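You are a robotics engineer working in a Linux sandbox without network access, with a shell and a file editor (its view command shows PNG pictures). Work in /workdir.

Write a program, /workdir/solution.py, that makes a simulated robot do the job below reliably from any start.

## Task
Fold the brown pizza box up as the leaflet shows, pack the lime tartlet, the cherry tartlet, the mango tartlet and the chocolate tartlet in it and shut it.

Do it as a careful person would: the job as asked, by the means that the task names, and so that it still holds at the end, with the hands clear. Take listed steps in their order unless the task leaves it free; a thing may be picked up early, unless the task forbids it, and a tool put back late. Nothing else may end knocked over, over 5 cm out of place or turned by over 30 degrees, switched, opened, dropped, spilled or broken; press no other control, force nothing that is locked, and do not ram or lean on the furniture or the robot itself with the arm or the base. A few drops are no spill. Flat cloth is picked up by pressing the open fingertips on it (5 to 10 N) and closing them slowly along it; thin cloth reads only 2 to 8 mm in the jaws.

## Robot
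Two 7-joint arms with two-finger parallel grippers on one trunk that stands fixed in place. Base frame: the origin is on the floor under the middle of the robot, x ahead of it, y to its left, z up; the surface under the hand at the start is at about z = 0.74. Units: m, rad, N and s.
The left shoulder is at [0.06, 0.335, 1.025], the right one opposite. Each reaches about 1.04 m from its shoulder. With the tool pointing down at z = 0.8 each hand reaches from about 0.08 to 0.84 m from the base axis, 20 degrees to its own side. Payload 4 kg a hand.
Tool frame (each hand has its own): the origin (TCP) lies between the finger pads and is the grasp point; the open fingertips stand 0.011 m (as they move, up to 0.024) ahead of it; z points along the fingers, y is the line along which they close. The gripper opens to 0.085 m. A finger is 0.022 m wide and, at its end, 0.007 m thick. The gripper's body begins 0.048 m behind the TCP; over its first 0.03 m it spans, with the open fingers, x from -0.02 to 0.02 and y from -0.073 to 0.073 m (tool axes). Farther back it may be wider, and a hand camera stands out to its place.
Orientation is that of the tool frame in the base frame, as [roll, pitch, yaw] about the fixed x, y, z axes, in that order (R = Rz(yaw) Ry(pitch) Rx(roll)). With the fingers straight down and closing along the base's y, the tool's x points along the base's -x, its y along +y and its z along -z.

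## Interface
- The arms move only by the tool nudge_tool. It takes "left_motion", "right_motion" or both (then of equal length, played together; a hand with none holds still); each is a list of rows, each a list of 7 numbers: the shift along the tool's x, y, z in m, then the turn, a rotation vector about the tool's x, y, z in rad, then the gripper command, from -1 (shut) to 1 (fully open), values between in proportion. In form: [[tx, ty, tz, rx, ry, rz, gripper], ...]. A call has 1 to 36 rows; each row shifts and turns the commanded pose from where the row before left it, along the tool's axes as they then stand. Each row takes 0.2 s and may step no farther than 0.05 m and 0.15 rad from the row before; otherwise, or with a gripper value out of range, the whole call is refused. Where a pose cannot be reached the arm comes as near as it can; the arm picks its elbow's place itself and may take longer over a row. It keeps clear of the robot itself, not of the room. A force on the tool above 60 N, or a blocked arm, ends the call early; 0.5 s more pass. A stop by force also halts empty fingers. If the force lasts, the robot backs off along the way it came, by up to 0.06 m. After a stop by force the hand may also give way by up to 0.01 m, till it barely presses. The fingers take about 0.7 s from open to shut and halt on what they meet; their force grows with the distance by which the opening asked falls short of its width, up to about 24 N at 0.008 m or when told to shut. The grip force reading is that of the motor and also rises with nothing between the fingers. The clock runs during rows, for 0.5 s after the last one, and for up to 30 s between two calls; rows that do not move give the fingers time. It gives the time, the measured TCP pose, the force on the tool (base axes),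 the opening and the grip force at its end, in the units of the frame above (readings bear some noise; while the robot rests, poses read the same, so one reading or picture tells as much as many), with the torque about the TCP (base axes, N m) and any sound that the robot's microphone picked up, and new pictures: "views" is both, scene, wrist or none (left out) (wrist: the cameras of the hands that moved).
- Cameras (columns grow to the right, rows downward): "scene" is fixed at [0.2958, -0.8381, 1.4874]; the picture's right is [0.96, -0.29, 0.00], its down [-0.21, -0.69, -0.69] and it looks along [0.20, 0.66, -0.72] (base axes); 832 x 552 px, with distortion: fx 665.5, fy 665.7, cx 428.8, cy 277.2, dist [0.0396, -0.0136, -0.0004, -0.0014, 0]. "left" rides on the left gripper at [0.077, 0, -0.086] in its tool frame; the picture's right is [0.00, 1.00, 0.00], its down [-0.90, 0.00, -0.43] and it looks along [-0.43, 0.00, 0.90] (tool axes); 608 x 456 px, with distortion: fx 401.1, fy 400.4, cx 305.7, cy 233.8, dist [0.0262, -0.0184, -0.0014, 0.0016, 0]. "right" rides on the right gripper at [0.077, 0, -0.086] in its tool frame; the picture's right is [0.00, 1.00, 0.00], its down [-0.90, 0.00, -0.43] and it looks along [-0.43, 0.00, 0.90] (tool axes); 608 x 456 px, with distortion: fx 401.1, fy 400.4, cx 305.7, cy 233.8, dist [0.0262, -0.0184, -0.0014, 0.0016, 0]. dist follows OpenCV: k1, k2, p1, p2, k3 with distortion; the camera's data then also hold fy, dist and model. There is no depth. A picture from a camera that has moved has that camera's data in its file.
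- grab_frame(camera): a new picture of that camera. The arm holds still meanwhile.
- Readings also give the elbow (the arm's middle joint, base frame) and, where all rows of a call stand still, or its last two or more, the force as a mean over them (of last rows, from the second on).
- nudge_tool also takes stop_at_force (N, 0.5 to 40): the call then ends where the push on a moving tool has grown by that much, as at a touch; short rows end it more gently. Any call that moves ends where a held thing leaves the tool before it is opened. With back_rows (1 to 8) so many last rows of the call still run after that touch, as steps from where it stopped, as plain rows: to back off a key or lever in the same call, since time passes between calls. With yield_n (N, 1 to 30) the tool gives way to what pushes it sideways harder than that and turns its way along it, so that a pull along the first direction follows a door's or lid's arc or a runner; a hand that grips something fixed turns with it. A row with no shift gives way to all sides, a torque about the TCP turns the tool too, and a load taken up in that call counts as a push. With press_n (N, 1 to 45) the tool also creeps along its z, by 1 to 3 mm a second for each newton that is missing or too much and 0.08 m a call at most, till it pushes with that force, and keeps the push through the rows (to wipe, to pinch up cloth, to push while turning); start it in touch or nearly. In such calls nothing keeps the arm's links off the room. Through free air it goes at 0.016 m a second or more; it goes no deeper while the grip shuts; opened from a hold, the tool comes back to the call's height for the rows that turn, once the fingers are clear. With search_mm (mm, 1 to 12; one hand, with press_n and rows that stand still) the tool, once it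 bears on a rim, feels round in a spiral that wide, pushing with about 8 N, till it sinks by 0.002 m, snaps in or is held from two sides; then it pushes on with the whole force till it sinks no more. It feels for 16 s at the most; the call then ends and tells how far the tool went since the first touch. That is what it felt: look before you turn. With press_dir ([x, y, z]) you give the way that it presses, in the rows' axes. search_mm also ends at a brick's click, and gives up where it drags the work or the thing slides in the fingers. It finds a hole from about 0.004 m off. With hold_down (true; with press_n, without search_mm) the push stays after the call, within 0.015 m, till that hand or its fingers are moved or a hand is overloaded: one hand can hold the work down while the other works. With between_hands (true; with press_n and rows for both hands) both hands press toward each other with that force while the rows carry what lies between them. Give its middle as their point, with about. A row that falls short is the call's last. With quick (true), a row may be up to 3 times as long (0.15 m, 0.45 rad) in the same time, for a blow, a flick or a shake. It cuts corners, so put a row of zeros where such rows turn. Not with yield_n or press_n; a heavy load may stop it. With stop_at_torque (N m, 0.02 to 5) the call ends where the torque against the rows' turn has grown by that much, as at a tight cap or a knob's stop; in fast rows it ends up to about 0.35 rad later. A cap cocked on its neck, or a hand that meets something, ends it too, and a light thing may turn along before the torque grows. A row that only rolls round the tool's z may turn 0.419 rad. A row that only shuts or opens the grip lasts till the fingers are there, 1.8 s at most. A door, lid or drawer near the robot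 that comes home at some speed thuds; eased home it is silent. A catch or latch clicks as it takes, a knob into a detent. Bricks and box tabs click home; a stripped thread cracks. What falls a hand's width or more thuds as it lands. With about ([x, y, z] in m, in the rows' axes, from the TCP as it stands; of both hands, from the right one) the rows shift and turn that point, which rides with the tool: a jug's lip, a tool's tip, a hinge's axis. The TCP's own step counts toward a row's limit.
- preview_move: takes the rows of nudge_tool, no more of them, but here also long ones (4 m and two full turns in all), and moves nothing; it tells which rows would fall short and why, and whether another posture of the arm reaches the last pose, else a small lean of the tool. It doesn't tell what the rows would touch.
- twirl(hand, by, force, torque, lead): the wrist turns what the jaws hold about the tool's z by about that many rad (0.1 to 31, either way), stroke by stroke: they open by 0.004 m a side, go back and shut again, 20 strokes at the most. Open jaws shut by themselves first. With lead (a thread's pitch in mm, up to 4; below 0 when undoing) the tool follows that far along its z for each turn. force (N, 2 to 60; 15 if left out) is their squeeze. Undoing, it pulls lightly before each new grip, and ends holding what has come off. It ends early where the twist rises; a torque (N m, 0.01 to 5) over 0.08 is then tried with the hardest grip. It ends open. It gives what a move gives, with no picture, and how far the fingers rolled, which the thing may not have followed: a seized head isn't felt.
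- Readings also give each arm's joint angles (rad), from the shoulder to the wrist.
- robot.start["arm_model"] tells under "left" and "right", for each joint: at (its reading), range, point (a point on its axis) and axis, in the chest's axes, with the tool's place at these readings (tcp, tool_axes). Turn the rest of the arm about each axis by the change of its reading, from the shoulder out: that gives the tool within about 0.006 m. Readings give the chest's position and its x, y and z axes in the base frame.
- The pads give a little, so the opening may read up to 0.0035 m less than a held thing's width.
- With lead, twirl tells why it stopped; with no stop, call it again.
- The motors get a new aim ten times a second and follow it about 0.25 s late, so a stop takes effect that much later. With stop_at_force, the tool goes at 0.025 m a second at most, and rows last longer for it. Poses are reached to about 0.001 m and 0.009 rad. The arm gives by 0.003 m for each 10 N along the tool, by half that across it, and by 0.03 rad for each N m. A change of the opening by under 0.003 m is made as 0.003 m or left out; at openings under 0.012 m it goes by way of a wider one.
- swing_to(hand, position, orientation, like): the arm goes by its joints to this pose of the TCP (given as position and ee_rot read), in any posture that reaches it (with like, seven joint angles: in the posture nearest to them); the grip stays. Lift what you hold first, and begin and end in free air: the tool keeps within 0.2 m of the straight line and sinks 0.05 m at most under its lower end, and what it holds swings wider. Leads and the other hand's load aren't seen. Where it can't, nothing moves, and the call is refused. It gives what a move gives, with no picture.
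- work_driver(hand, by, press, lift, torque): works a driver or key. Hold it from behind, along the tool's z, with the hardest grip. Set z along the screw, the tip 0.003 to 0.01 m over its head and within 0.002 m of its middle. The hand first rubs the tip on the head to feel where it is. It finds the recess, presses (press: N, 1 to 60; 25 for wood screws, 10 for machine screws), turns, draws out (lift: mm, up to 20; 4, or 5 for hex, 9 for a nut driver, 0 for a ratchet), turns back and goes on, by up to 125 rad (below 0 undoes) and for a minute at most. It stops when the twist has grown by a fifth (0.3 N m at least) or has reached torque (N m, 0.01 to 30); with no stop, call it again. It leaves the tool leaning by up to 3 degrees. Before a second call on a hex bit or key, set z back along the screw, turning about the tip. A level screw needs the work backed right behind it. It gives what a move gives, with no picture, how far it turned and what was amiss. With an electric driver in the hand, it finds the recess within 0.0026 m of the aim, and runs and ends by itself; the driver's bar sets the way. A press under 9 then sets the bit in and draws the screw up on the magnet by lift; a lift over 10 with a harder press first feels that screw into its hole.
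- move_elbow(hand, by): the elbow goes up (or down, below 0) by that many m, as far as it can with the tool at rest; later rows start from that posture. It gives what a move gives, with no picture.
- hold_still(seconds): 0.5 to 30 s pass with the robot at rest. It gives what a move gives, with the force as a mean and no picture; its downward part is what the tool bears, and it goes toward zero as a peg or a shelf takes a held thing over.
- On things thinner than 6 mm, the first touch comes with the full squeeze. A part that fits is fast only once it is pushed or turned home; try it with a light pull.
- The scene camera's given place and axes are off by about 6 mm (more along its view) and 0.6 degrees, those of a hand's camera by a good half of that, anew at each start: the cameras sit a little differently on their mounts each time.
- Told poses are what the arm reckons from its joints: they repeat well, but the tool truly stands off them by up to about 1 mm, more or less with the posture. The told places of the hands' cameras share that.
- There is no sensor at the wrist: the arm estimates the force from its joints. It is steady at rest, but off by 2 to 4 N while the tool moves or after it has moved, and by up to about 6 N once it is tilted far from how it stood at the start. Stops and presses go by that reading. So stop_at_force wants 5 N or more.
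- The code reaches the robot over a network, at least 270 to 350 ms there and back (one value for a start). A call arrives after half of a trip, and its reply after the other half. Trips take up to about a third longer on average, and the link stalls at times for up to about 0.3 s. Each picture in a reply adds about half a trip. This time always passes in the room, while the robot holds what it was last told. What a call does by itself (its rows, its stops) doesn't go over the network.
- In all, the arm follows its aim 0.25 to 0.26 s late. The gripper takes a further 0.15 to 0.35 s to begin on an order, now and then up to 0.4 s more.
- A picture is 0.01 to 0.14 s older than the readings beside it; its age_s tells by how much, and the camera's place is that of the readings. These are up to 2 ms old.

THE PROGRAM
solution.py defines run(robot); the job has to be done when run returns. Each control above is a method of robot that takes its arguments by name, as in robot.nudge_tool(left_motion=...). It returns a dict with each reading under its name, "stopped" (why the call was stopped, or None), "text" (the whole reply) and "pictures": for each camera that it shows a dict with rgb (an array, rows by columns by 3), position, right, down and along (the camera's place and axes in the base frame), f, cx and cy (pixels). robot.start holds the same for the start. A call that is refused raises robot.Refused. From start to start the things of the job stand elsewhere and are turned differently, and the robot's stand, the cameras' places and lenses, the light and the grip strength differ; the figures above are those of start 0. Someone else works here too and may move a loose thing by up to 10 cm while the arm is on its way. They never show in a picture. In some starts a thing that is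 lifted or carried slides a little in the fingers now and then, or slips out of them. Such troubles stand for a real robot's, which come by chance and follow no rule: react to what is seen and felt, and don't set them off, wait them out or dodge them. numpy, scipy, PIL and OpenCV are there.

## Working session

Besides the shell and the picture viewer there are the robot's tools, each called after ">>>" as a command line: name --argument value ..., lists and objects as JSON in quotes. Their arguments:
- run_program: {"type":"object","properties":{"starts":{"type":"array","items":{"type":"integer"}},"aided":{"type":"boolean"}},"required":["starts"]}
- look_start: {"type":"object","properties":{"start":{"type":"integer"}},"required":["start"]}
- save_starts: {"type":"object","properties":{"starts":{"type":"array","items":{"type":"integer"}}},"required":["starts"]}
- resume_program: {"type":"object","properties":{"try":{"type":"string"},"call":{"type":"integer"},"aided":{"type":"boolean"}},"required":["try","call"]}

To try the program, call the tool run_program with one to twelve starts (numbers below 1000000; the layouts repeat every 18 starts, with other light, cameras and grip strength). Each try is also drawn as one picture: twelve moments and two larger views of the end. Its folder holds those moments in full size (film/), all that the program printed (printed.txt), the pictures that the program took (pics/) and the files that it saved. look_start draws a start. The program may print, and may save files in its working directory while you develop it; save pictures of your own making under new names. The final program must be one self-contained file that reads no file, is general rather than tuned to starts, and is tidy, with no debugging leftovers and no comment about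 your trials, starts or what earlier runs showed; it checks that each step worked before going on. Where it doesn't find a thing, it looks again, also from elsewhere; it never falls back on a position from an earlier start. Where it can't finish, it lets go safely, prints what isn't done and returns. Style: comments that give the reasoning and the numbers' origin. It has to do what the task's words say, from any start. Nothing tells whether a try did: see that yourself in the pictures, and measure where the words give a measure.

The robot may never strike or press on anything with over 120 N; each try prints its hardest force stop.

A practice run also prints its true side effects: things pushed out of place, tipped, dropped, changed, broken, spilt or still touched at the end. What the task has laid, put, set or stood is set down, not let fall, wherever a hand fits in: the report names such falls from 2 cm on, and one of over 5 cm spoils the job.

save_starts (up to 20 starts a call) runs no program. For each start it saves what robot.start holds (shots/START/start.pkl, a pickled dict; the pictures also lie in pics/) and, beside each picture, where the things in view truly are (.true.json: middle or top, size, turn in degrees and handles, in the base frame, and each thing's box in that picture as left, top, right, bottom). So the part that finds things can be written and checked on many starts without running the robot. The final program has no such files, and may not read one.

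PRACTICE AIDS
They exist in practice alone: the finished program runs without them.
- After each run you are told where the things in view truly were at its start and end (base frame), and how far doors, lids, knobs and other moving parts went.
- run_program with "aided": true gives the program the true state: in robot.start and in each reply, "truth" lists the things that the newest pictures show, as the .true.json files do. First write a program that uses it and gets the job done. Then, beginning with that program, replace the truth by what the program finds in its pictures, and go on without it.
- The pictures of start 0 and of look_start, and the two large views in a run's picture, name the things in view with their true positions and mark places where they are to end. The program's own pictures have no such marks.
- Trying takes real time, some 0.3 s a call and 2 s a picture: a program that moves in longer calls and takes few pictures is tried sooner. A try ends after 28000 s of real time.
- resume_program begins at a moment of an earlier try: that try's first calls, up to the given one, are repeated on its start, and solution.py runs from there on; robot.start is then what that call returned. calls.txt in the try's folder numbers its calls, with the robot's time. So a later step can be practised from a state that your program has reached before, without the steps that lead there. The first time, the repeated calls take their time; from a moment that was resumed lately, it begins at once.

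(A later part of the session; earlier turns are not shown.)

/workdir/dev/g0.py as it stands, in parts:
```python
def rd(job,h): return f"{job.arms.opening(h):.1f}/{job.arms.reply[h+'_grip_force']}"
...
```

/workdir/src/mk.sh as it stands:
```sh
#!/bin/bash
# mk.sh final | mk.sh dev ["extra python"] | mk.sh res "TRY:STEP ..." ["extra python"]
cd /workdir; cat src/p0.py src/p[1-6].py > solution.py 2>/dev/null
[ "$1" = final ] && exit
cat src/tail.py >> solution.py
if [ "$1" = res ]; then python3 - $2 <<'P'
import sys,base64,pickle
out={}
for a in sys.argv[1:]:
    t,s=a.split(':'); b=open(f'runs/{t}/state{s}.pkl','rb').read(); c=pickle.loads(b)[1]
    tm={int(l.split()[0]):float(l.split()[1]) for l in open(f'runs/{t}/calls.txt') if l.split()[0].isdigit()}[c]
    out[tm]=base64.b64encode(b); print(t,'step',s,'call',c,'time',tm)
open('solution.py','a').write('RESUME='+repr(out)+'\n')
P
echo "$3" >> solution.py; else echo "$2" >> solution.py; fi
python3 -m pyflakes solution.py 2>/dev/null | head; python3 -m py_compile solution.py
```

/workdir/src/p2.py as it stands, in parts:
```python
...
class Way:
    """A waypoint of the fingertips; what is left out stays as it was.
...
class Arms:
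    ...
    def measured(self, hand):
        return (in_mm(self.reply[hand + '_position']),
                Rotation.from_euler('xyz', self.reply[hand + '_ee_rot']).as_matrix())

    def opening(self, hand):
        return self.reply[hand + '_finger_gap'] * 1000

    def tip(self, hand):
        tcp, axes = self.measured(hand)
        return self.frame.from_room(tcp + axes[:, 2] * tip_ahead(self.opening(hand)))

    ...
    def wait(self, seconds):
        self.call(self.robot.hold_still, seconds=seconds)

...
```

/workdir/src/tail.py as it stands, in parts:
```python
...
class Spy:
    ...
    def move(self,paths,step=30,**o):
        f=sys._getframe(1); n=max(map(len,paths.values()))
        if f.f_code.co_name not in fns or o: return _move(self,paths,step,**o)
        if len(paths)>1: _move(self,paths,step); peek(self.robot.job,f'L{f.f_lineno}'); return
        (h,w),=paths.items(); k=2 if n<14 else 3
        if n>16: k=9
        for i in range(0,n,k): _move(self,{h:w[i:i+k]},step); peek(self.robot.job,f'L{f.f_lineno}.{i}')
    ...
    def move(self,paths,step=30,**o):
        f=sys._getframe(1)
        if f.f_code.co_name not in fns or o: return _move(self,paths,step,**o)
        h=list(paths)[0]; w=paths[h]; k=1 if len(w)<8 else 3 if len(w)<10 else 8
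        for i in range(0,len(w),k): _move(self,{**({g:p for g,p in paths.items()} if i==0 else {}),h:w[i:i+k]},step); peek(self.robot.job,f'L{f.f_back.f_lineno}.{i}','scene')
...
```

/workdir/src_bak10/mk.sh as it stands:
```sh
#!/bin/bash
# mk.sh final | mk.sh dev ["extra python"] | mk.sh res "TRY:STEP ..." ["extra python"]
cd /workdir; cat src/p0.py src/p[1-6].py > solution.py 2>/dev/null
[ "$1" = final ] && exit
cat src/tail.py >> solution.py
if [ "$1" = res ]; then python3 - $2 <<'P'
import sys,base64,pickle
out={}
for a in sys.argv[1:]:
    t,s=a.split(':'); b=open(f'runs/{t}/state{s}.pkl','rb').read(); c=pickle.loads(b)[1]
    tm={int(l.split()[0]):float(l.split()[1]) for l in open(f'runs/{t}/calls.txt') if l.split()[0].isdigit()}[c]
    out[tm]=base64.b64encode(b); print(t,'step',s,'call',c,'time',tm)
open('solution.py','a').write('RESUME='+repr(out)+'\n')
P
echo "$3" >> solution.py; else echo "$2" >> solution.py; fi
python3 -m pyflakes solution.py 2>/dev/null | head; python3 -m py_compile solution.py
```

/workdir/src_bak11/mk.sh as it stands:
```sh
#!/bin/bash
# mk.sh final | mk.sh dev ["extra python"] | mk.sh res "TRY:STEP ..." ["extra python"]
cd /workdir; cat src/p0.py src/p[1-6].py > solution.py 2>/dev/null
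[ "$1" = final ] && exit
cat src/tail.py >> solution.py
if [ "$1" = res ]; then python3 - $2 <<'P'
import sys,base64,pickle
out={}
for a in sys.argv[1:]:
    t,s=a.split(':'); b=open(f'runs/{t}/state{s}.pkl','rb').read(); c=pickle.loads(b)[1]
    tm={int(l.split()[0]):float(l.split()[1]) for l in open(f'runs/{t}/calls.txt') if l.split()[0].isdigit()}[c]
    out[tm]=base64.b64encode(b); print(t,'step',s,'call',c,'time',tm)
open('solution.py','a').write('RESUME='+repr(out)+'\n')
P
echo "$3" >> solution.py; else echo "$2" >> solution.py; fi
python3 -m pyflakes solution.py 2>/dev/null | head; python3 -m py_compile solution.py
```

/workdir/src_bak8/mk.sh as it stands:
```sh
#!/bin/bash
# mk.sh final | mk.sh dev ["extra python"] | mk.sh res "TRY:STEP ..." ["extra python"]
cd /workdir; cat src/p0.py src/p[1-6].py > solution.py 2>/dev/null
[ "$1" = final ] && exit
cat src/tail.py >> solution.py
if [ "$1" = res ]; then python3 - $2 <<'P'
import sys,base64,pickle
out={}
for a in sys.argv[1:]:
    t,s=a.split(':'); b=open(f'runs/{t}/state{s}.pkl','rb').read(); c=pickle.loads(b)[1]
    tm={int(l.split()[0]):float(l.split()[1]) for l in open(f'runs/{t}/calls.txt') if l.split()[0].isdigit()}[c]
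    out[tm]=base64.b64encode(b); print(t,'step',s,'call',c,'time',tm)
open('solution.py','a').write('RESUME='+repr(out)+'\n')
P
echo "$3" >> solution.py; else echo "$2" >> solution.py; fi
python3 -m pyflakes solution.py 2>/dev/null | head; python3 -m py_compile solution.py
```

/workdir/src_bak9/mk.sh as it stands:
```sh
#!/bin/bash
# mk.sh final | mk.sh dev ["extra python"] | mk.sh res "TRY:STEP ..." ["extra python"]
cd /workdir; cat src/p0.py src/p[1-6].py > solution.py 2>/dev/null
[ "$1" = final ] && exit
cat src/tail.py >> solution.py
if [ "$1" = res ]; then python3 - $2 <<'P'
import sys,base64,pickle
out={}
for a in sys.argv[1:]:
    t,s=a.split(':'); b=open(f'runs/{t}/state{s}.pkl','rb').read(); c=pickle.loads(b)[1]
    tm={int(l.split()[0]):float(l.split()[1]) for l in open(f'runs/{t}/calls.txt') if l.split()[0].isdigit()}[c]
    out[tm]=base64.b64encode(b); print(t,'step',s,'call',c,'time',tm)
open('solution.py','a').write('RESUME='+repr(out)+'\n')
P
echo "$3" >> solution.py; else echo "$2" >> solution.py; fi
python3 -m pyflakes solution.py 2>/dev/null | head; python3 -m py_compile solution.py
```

>>> run_program --starts '[199,201,202,205]' --aided true

```text
start 199: the program ran to its end; ended at 131 s after 63 calls; force stops 0; side effects: none; picture: runs/092_start199/film.png
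truly, at the start (base frame, m): brown pizza box middle [0.507, -0.097, 0.741], turned 6.0 degrees; lime tartlet middle [0.431, 0.328, 0.755], turned 153.0 degrees; brown pizza box inside top [0.507, -0.095, 0.743], turned 6.0 degrees; cherry tartlet middle [0.34, -0.35, 0.755], turned 63.0 degrees; mango tartlet middle [0.617, 0.35, 0.755], turned -73.0 degrees; chocolate tartlet middle [0.653, -0.421, 0.755], turned 80.0 degrees; brown pizza box wall top middle [0.522, -0.239, 0.741], turned to 0.0 degrees (shut 90.0, open 0.0); brown pizza box inner wall middle [0.525, -0.264, 0.741], turned to 0.0 degrees (shut 90.0, open 0.0); brown pizza box front wall middle [0.52, -0.215, 0.741], turned to -0.0 degrees (shut 90.0, open 0.0); brown pizza box left front ear middle [0.407, -0.228, 0.741], turned to -0.0 degrees (shut 90.0, open 0.0); brown pizza box right front ear middle [0.632, -0.205, 0.741], turned to -0.0 degrees (shut 90.0, open 0.0); brown pizza box left side middle [0.395, -0.109, 0.741], turned to 0.0 degrees (shut 90.0, open 0.0); brown pizza box left lid wing middle [0.38, 0.125, 0.741], turned to 0.0 degrees (shut 90.0, open 0.0); brown pizza box lid middle [0.483, 0.133, 0.741], turned to 0.0 degrees (shut 90.0, open 0.0); brown pizza box lid flap middle [0.472, 0.241, 0.741], turned to 0.0 degrees (shut 90.0, open 0.0); brown pizza box right side middle [0.62, -0.085, 0.741], turned to 0.0 degrees (shut 90.0, open 0.0)
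truly, at the end (base frame, m): brown pizza box middle [0.507, -0.097, 0.741], turned 6.0 degrees; lime tartlet middle [0.431, 0.327, 0.755], turned 152.0 degrees; cherry tartlet middle [0.34, -0.352, 0.755], turned 62.0 degrees; mango tartlet middle [0.618, 0.351, 0.755], turned -73.0 degrees; chocolate tartlet middle [0.653, -0.423, 0.755], turned 79.0 degrees; brown pizza box inner wall middle [0.525, -0.264, 0.741], turned to 0.0 degrees (shut 90.0, open 0.0); brown pizza box right front ear middle [0.632, -0.205, 0.741], turned to -0.0 degrees (shut 90.0, open 0.0); brown pizza box wall top middle [0.522, -0.239, 0.741], turned to 0.0 degrees (shut 90.0, open 0.0); brown pizza box front wall middle [0.52, -0.215, 0.741], turned to -0.0 degrees (shut 90.0, open 0.0); brown pizza box left front ear middle [0.407, -0.228, 0.741], turned to -0.0 degrees (shut 90.0, open 0.0); brown pizza box lid flap middle [0.472, 0.241, 0.741], turned to 0.0 degrees (shut 90.0, open 0.0); brown pizza box right side middle [0.62, -0.085, 0.741], turned to 0.0 degrees (shut 90.0, open 0.0); box leaflet middle [0.819, -0.1, 0.873], turned -81.0 degrees; brown pizza box lid middle [0.483, 0.133, 0.741], turned to 0.0 degrees (shut 90.0, open 0.0); brown pizza box left lid wing middle [0.38, 0.125, 0.741], turned to 0.0 degrees (shut 90.0, open 0.0); brown pizza box left side middle [0.395, -0.109, 0.741], turned to 0.0 degrees (shut 90.0, open 0.0)
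truly, parts that move: brown pizza box wall top turns from 90 (shut) to 0 (open) degrees: 0 at the start, 0 to 0 on the way, 0 at the end; brown pizza box inner wall turns from 90 (shut) to 0 (open) degrees: 0 at the start, 0 to 0 on the way, 0 at the end; brown pizza box front wall turns from 90 (shut) to 0 (open) degrees: -0 at the start, -0 to -0 on the way, -0 at the end; brown pizza box left front ear turns from 90 (shut) to 0 (open) degrees: -0 at the start, -0 to -0 on the way, -0 at the end; brown pizza box right front ear turns from 90 (shut) to 0 (open) degrees: -0 at the start, -0 to -0 on the way, -0 at the end; brown pizza box left side turns from 90 (shut) to 0 (open) degrees: 0 at the start, 0 to 0 on the way, 0 at the end; brown pizza box left lid wing turns from 90 (shut) to 0 (open) degrees: 0 at the start, 0 to 0 on the way, 0 at the end; brown pizza box lid turns from 90 (shut) to 0 (open) degrees: 0 at the start, 0 to 0 on the way, 0 at the end
[3] PLAN single 47
[12] li 51.2/8.1 51.2/8.5 51.2/7.6 51.2/8.5 51.2/8.2
[18]    lift 51.2/7.7 51.2/8.5 51.2/8.6  [0.054, 0.054, 0.03] 0
[27] ch 50.4/6.1 50.4/5.2 50.4/5.8 50.4/5.7 50.4/5.4
[33]    lift 50.4/5.9 50.4/6.2 50.4/6.1  [0.054, 0.054, 0.03] 0
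[42] ma 50.4/6.1 50.4/6.3 50.4/5.9 50.4/6.4 50.4/6.0
[48]    lift 50.4/6.0 50.4/6.2 50.4/6.1  [0.054, 0.054, 0.03] 0
[57] ch 52.0/11.1 52.0/11.1 52.0/11.3 52.0/11.3 52.0/11.8
[63]    lift 52.0/11.8 52.0/11.6 52.0/11.0  [0.054, 0.054, 0.03] 0

start 201: the program ran to its end; ended at 154 s after 65 calls; force stops 0; side effects: none; picture: runs/092_start201/film.png
truly, at the start (base frame, m): brown pizza box middle [0.575, -0.197, 0.741], turned -5.0 degrees; lime tartlet middle [0.761, 0.269, 0.755], turned -99.0 degrees; brown pizza box inside top [0.575, -0.195, 0.743], turned -5.0 degrees; cherry tartlet middle [0.64, -0.5, 0.755], turned -70.0 degrees; mango tartlet middle [0.596, 0.292, 0.755], turned 106.0 degrees; chocolate tartlet middle [0.786, -0.383, 0.755], turned -86.0 degrees; brown pizza box inner wall middle [0.559, -0.363, 0.741], turned to 0.0 degrees (shut 90.0, open 0.0); brown pizza box lid flap middle [0.607, 0.142, 0.741], turned to 0.0 degrees (shut 90.0, open 0.0); brown pizza box wall top middle [0.561, -0.339, 0.741], turned to 0.0 degrees (shut 90.0, open 0.0); brown pizza box left lid wing middle [0.493, 0.046, 0.741], turned to 0.0 degrees (shut 90.0, open 0.0); brown pizza box front wall middle [0.563, -0.314, 0.741], turned to -0.0 degrees (shut 90.0, open 0.0); brown pizza box lid middle [0.596, 0.034, 0.741], turned to 0.0 degrees (shut 90.0, open 0.0); brown pizza box right front ear middle [0.676, -0.327, 0.741], turned to -0.0 degrees (shut 90.0, open 0.0); brown pizza box left front ear middle [0.451, -0.306, 0.741], turned to -0.0 degrees (shut 90.0, open 0.0); brown pizza box right lid wing middle [0.7, 0.027, 0.741], turned to 0.0 degrees (shut 90.0, open 0.0); brown pizza box left back ear middle [0.473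, -0.069, 0.741], turned to 0.0 degrees (shut 90.0, open 0.0)
truly, at the end (base frame, m): brown pizza box middle [0.575, -0.197, 0.741], turned -5.0 degrees; lime tartlet middle [0.762, 0.27, 0.755], turned -100.0 degrees; cherry tartlet middle [0.639, -0.5, 0.755], turned -70.0 degrees; mango tartlet middle [0.672, 0.282, 0.755], turned 99.0 degrees; chocolate tartlet middle [0.785, -0.384, 0.755], turned -85.0 degrees; brown pizza box right front ear middle [0.676, -0.327, 0.741], turned to -0.0 degrees (shut 90.0, open 0.0); brown pizza box right side middle [0.687, -0.207, 0.741], turned to 0.0 degrees (shut 90.0, open 0.0); brown pizza box inner wall middle [0.559, -0.363, 0.741], turned to 0.0 degrees (shut 90.0, open 0.0); brown pizza box wall top middle [0.561, -0.339, 0.741], turned to 0.0 degrees (shut 90.0, open 0.0); brown pizza box front wall middle [0.563, -0.314, 0.741], turned to -0.0 degrees (shut 90.0, open 0.0); brown pizza box right back ear middle [0.698, -0.09, 0.741], turned to 0.0 degrees (shut 90.0, open 0.0); box leaflet middle [0.829, -0.07, 0.873], turned -98.0 degrees; brown pizza box left front ear middle [0.451, -0.306, 0.741], turned to -0.0 degrees (shut 90.0, open 0.0); brown pizza box back wall middle [0.586, -0.079, 0.741], turned to -0.0 degrees (shut 90.0, open 0.0); brown pizza box right lid wing middle [0.7, 0.027, 0.741], turned to 0.0 degrees (shut 90.0, open 0.0); brown pizza box lid flap middle [0.607, 0.142, 0.741], turned to 0.0 degrees (shut 90.0, open 0.0)
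truly, parts that move: brown pizza box inner wall turns from 90 (shut) to 0 (open) degrees: 0 at the start, 0 to 0 on the way, 0 at the end; brown pizza box lid flap turns from 90 (shut) to 0 (open) degrees: 0 at the start, 0 to 0 on the way, 0 at the end; brown pizza box wall top turns from 90 (shut) to 0 (open) degrees: 0 at the start, 0 to 0 on the way, 0 at the end; brown pizza box left lid wing turns from 90 (shut) to 0 (open) degrees: 0 at the start, 0 to 0 on the way, 0 at the end; brown pizza box front wall turns from 90 (shut) to 0 (open) degrees: -0 at the start, -0 to -0 on the way, -0 at the end; brown pizza box lid turns from 90 (shut) to 0 (open) degrees: 0 at the start, 0 to 0 on the way, 0 at the end; brown pizza box right front ear turns from 90 (shut) to 0 (open) degrees: -0 at the start, -0 to -0 on the way, -0 at the end; brown pizza box left front ear turns from 90 (shut) to 0 (open) degrees: -0 at the start, -0 to -0 on the way, -0 at the end
[4] PLAN single 49
[13] li 51.2/4.3 51.2/3.8 51.2/3.3 51.2/3.8 51.2/3.9
[19]    lift 51.2/3.2 51.2/4.0 51.2/4.3  [0.054, 0.054, 0.03] 0
[28] ch 51.2/2.9 51.2/3.1 51.2/2.8 51.2/3.3 51.2/3.8
[34]    lift 51.2/3.3 51.2/3.3 51.2/3.8  [0.054, 0.054, 0.03] 0
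[44] ma 51.2/2.2 51.2/2.4 51.2/2.4 51.2/2.7 51.2/2.9
[50]    lift 51.2/2.3 51.2/3.2 51.2/2.8  [0.054, 0.054, 0.03] 0
[59] ch 52.8/6.1 52.8/6.4 52.8/5.8 52.8/5.5 52.8/5.9
[65]    lift 52.8/5.8 52.8/6.2 52.8/5.9  [0.054, 0.054, 0.03] 0

start 202: the program ran to its end; ended at 215 s after 92 calls; force stops 0; side effects: none; picture: runs/092_start202/film.png
truly, at the start (base frame, m): brown pizza box middle [0.507, -0.144, 0.741], turned 14.0 degrees; lime tartlet middle [0.624, 0.248, 0.755], turned -44.0 degrees; brown pizza box inside top [0.506, -0.142, 0.743], turned 14.0 degrees; cherry tartlet middle [0.565, -0.374, 0.755], turned -65.0 degrees; mango tartlet middle [0.834, 0.117, 0.755], turned -2.0 degrees; chocolate tartlet middle [0.689, -0.41, 0.755], turned 116.0 degrees; brown pizza box right lid wing middle [0.549, 0.109, 0.741], turned to 0.0 degrees (shut 90.0, open 0.0); brown pizza box lid middle [0.449, 0.08, 0.741], turned to -0.0 degrees (shut 90.0, open 0.0); brown pizza box left front ear middle [0.427, -0.288, 0.741], turned to 0.0 degrees (shut 90.0, open 0.0); brown pizza box lid flap middle [0.422, 0.185, 0.741], turned to 0.0 degrees (shut 90.0, open 0.0); brown pizza box wall top middle [0.543, -0.282, 0.741], turned to -0.0 degrees (shut 90.0, open 0.0); brown pizza box front wall middle [0.536, -0.258, 0.741], turned to -0.0 degrees (shut 90.0, open 0.0); brown pizza box inner wall middle [0.549, -0.306, 0.741], turned to 0.0 degrees (shut 90.0, open 0.0); brown pizza box right back ear middle [0.587, -0.002, 0.741], turned to 0.0 degrees (shut 90.0, open 0.0); brown pizza box back wall middle [0.477, -0.029, 0.741], turned to -0.0 degrees (shut 90.0, open 0.0); brown pizza box left side middle [0.397, -0.172, 0.741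], turned to 0.0 degrees (shut 90.0, open 0.0)
truly, at the end (base frame, m): brown pizza box middle [0.507, -0.144, 0.741], turned 14.0 degrees; brown pizza box inside top [0.506, -0.142, 0.743], turned 14.0 degrees; cherry tartlet middle [0.565, -0.372, 0.755], turned -62.0 degrees; mango tartlet middle [0.832, 0.118, 0.755], turned -3.0 degrees; chocolate tartlet middle [0.69, -0.41, 0.755], turned 119.0 degrees; brown pizza box inner wall middle [0.549, -0.306, 0.741], turned to 0.0 degrees (shut 90.0, open 0.0); brown pizza box right front ear middle [0.646, -0.232, 0.741], turned to -0.0 degrees (shut 90.0, open 0.0); brown pizza box wall top middle [0.543, -0.282, 0.741], turned to -0.0 degrees (shut 90.0, open 0.0); brown pizza box front wall middle [0.536, -0.258, 0.741], turned to -0.0 degrees (shut 90.0, open 0.0); brown pizza box left front ear middle [0.427, -0.288, 0.741], turned to 0.0 degrees (shut 90.0, open 0.0); box leaflet middle [0.886, -0.164, 0.873], turned -86.0 degrees; brown pizza box right side middle [0.616, -0.115, 0.741], turned to 0.0 degrees (shut 90.0, open 0.0); brown pizza box lid flap middle [0.422, 0.185, 0.741], turned to 0.0 degrees (shut 90.0, open 0.0); brown pizza box left side middle [0.397, -0.172, 0.741], turned to 0.0 degrees (shut 90.0, open 0.0); brown pizza box lid middle [0.449, 0.08, 0.741], turned to -0.0 degrees (shut 90.0, open 0.0); brown pizza box back wall middle [0.477, -0.029, 0.741], turned to -0.0 degrees (shut 90.0, open 0.0)
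truly, parts that move: brown pizza box right lid wing turns from 90 (shut) to 0 (open) degrees: 0 at the start, 0 to 0 on the way, 0 at the end; brown pizza box lid turns from 90 (shut) to 0 (open) degrees: -0 at the start, -0 to -0 on the way, -0 at the end; brown pizza box left front ear turns from 90 (shut) to 0 (open) degrees: 0 at the start, 0 to 0 on the way, 0 at the end; brown pizza box lid flap turns from 90 (shut) to 0 (open) degrees: 0 at the start, 0 to 0 on the way, 0 at the end; brown pizza box wall top turns from 90 (shut) to 0 (open) degrees: -0 at the start, -0 to -0 on the way, -0 at the end; brown pizza box front wall turns from 90 (shut) to 0 (open) degrees: -0 at the start, -0 to -0 on the way, -0 at the end; brown pizza box inner wall turns from 90 (shut) to 0 (open) degrees: 0 at the start, 0 to 0 on the way, 0 at the end; brown pizza box right back ear turns from 90 (shut) to 0 (open) degrees: 0 at the start, 0 to 0 on the way, 0 at the end
[4] PLAN loop [51, 51, 51, 51, 51, 51]
[20] li 52.4/1.7 52.4/2.2 | 52.4/2.2 52.4/2.2 | 52.4/1.9 52.4/1.5 | 52.4/1.8 52.4/2.0 | 52.4/2.2 52.4/2.5 | 52.4/1.8 52.4/2.3
[26]    lift 52.4/1.8 52.4/2.1 52.4/1.5  [0.054, 0.054, 0.03] 0
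[42] ch 51.9/1.8 51.9/1.3 | !60.8/0.0 51.9/1.9 | 51.9/1.8 51.9/1.3 | 51.9/1.6 51.9/0.7 | 51.9/1.5 51.9/1.6 | !60.8/1.2 52.4/1.6
[48]    lift 52.4/1.8 52.4/1.0 52.4/1.3  [0.054, 0.054, 0.03] 0
[64] ma 52.4/1.8 52.4/1.4 | 51.9/1.3 51.9/2.1 | !54.7/1.8 51.9/1.0 | 51.9/1.1 51.9/1.7 | !58.8/2.0 51.9/1.5 | 51.9/2.0 51.9/1.2
[70]    lift 51.9/2.0 51.9/1.6 !51.9/1.6  [0.054, 0.054, 0.03] 0
[86] ch 52.8/2.5 52.8/2.7 | 52.8/2.6 52.8/2.2 | 52.8/1.5 52.8/1.7 | 52.8/1.9 52.8/1.8 | 52.8/2.0 52.8/2.3 | 52.8/2.0 52.8/1.9
[92]    lift 52.8/2.1 52.8/2.5 52.8/1.6  [0.054, 0.054, 0.03] 0

start 205: the program ran to its end; ended at 196 s after 84 calls; force stops 0; side effects: tartlet broken; tartlet broken; picture: runs/092_start205/film.png
truly, at the start (base frame, m): brown pizza box middle [0.612, -0.091, 0.741], turned -18.0 degrees; lime tartlet middle [0.529, 0.313, 0.755], turned -98.0 degrees; brown pizza box inside top [0.612, -0.089, 0.743], turned -18.0 degrees; cherry tartlet middle [0.615, -0.412, 0.755], turned 63.0 degrees; mango tartlet middle [0.789, 0.321, 0.755], turned -4.0 degrees; chocolate tartlet middle [0.737, -0.52, 0.755], turned -149.0 degrees; brown pizza box inner wall middle [0.559, -0.25, 0.741], turned to 0.0 degrees (shut 90.0, open 0.0); brown pizza box left front ear middle [0.467, -0.17, 0.741], turned to 0.0 degrees (shut 90.0, open 0.0); brown pizza box wall top middle [0.567, -0.227, 0.741], turned to 0.0 degrees (shut 90.0, open 0.0); brown pizza box left back ear middle [0.541, 0.056, 0.741], turned to 0.0 degrees (shut 90.0, open 0.0); brown pizza box front wall middle [0.575, -0.203, 0.741], turned to -0.0 degrees (shut 90.0, open 0.0); brown pizza box left lid wing middle [0.586, 0.164, 0.741], turned to 0.0 degrees (shut 90.0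, open 0.0); brown pizza box left side middle [0.504, -0.056, 0.741], turned to 0.0 degrees (shut 90.0, open 0.0); brown pizza box right front ear middle [0.681, -0.241, 0.741], turned to 0.0 degrees (shut 90.0, open 0.0); brown pizza box back wall middle [0.649, 0.021, 0.741], turned to -0.0 degrees (shut 90.0, open 0.0); brown pizza box lid middle [0.684, 0.129, 0.741], turned to 0.0 degrees (shut 90.0, open 0.0)
truly, at the end (base frame, m): brown pizza box middle [0.612, -0.091, 0.741], turned -18.0 degrees; brown pizza box inside top [0.612, -0.089, 0.743], turned -18.0 degrees; cherry tartlet middle [0.615, -0.39, 0.761], turned 29.0 degrees; mango tartlet middle [0.789, 0.322, 0.755], turned -6.0 degrees; chocolate tartlet middle [0.737, -0.521, 0.755], turned -146.0 degrees; brown pizza box right front ear middle [0.681, -0.241, 0.741], turned to 0.0 degrees (shut 90.0, open 0.0); brown pizza box inner wall middle [0.559, -0.25, 0.741], turned to 0.0 degrees (shut 90.0, open 0.0); brown pizza box wall top middle [0.567, -0.227, 0.741], turned to 0.0 degrees (shut 90.0, open 0.0); brown pizza box front wall middle [0.575, -0.203, 0.741], turned to -0.0 degrees (shut 90.0, open 0.0); brown pizza box right side middle [0.719, -0.126, 0.741], turned to 0.0 degrees (shut 90.0, open 0.0); brown pizza box left lid wing middle [0.586, 0.164, 0.741], turned to 0.0 degrees (shut 90.0, open 0.0); box leaflet middle [0.921, -0.121, 0.873], turned -96.0 degrees; brown pizza box lid flap middle [0.718, 0.232, 0.741], turned to 0.0 degrees (shut 90.0, open 0.0); brown pizza box left front ear middle [0.467, -0.17, 0.741], turned to 0.0 degrees (shut 90.0, open 0.0)
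truly, parts that move: brown pizza box inner wall turns from 90 (shut) to 0 (open) degrees: 0 at the start, 0 to 0 on the way, 0 at the end; brown pizza box left front ear turns from 90 (shut) to 0 (open) degrees: 0 at the start, 0 to 0 on the way, 0 at the end; brown pizza box wall top turns from 90 (shut) to 0 (open) degrees: 0 at the start, 0 to 0 on the way, 0 at the end; brown pizza box left back ear turns from 90 (shut) to 0 (open) degrees: 0 at the start, 0 to 0 on the way, 0 at the end; brown pizza box front wall turns from 90 (shut) to 0 (open) degrees: -0 at the start, -0 to -0 on the way, -0 at the end; brown pizza box left lid wing turns from 90 (shut) to 0 (open) degrees: 0 at the start, 0 to 0 on the way, 0 at the end; brown pizza box left side turns from 90 (shut) to 0 (open) degrees: 0 at the start, 0 to 0 on the way, 0 at the end; brown pizza box right front ear turns from 90 (shut) to 0 (open) degrees: 0 at the start, 0 to 0 on the way, 0 at the end
[3] PLAN loop [51, 50, 49, 48, 47]
[17] li 51.9/1.5 51.9/1.8 | 51.6/4.1 51.6/3.9 | 51.3/5.9 51.3/5.8 | 50.7/7.4 50.7/7.1 | 50.4/10.0 50.4/10.0
[23]    lift 50.4/9.7 50.4/10.1 50.4/10.1  [0.054, 0.054, 0.03] 0
[37] ch !57.9/2.1 51.9/0.6 | !50.1/0.1 50.1/0.0 | 49.2/0.5 49.2/0.7 | 48.9/1.2 48.9/1.3 | !47.1/0.1 47.7/0.7
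[44]    lift 47.1/0.1 47.1/0.1 49.2/5.7  [0.054, 0.054, 0.03] 70
[58] ma 51.9/1.8 51.9/1.9 | !50.4/0.1 50.4/0.0 | 49.2/0.1 49.2/0.1 | 48.3/0.2 48.3/0.1 | 46.8/3.9 46.8/3.9
[64]    lift 46.8/3.9 46.8/3.7 46.8/4.1  [0.054, 0.054, 0.03] 0
[78] ch 52.5/2.3 52.5/1.9 | 51.9/5.5 51.9/6.2 | 51.9/7.4 51.9/6.8 | 51.6/11.4 51.6/11.9 | 51.6/15.7 51.6/15.7
[84]    lift 51.6/15.9 51.6/16.1 51.6/15.7  [0.054, 0.054, 0.03] 0
```

```bash
cd /workdir
cat > dev/g1.py <<'E'
import random
def mix(strats,n):
    def fn(job,h):
        t=job.arms.tip(h); side=job.arms.measured(h)[1][:,1]; out={}; order=list(strats)*n; random.shuffle(order); seq=[]
        for a,b in order:
            try: job.arms.move({h:[Way(gap=63,rows=3),Way(t+side*random.uniform(-1.2,1.2),gap=a,rows=3)]})
            except Trouble: pass
            o=''
            try: job.arms.move({h:[Way(gap=a,rows=1),Way(gap=b,rows=4)]})
            except Trouble: o='!%.0f>'%job.arms.opening(h)
            job.arms.wait(0.5); seq.append(f'{a}-{b}:{o}{rd(job,h)}')
        return ' '.join(seq)
    return 'mix',fn
E
src/mk.sh dev "$(cat dev/g0.py dev/g1.py)
EXP=experiment({0:mix([(60,49),(60,48),(70,49),(55,49),(70,48),(55,48)],2)})"
```

```text
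(no output)
```

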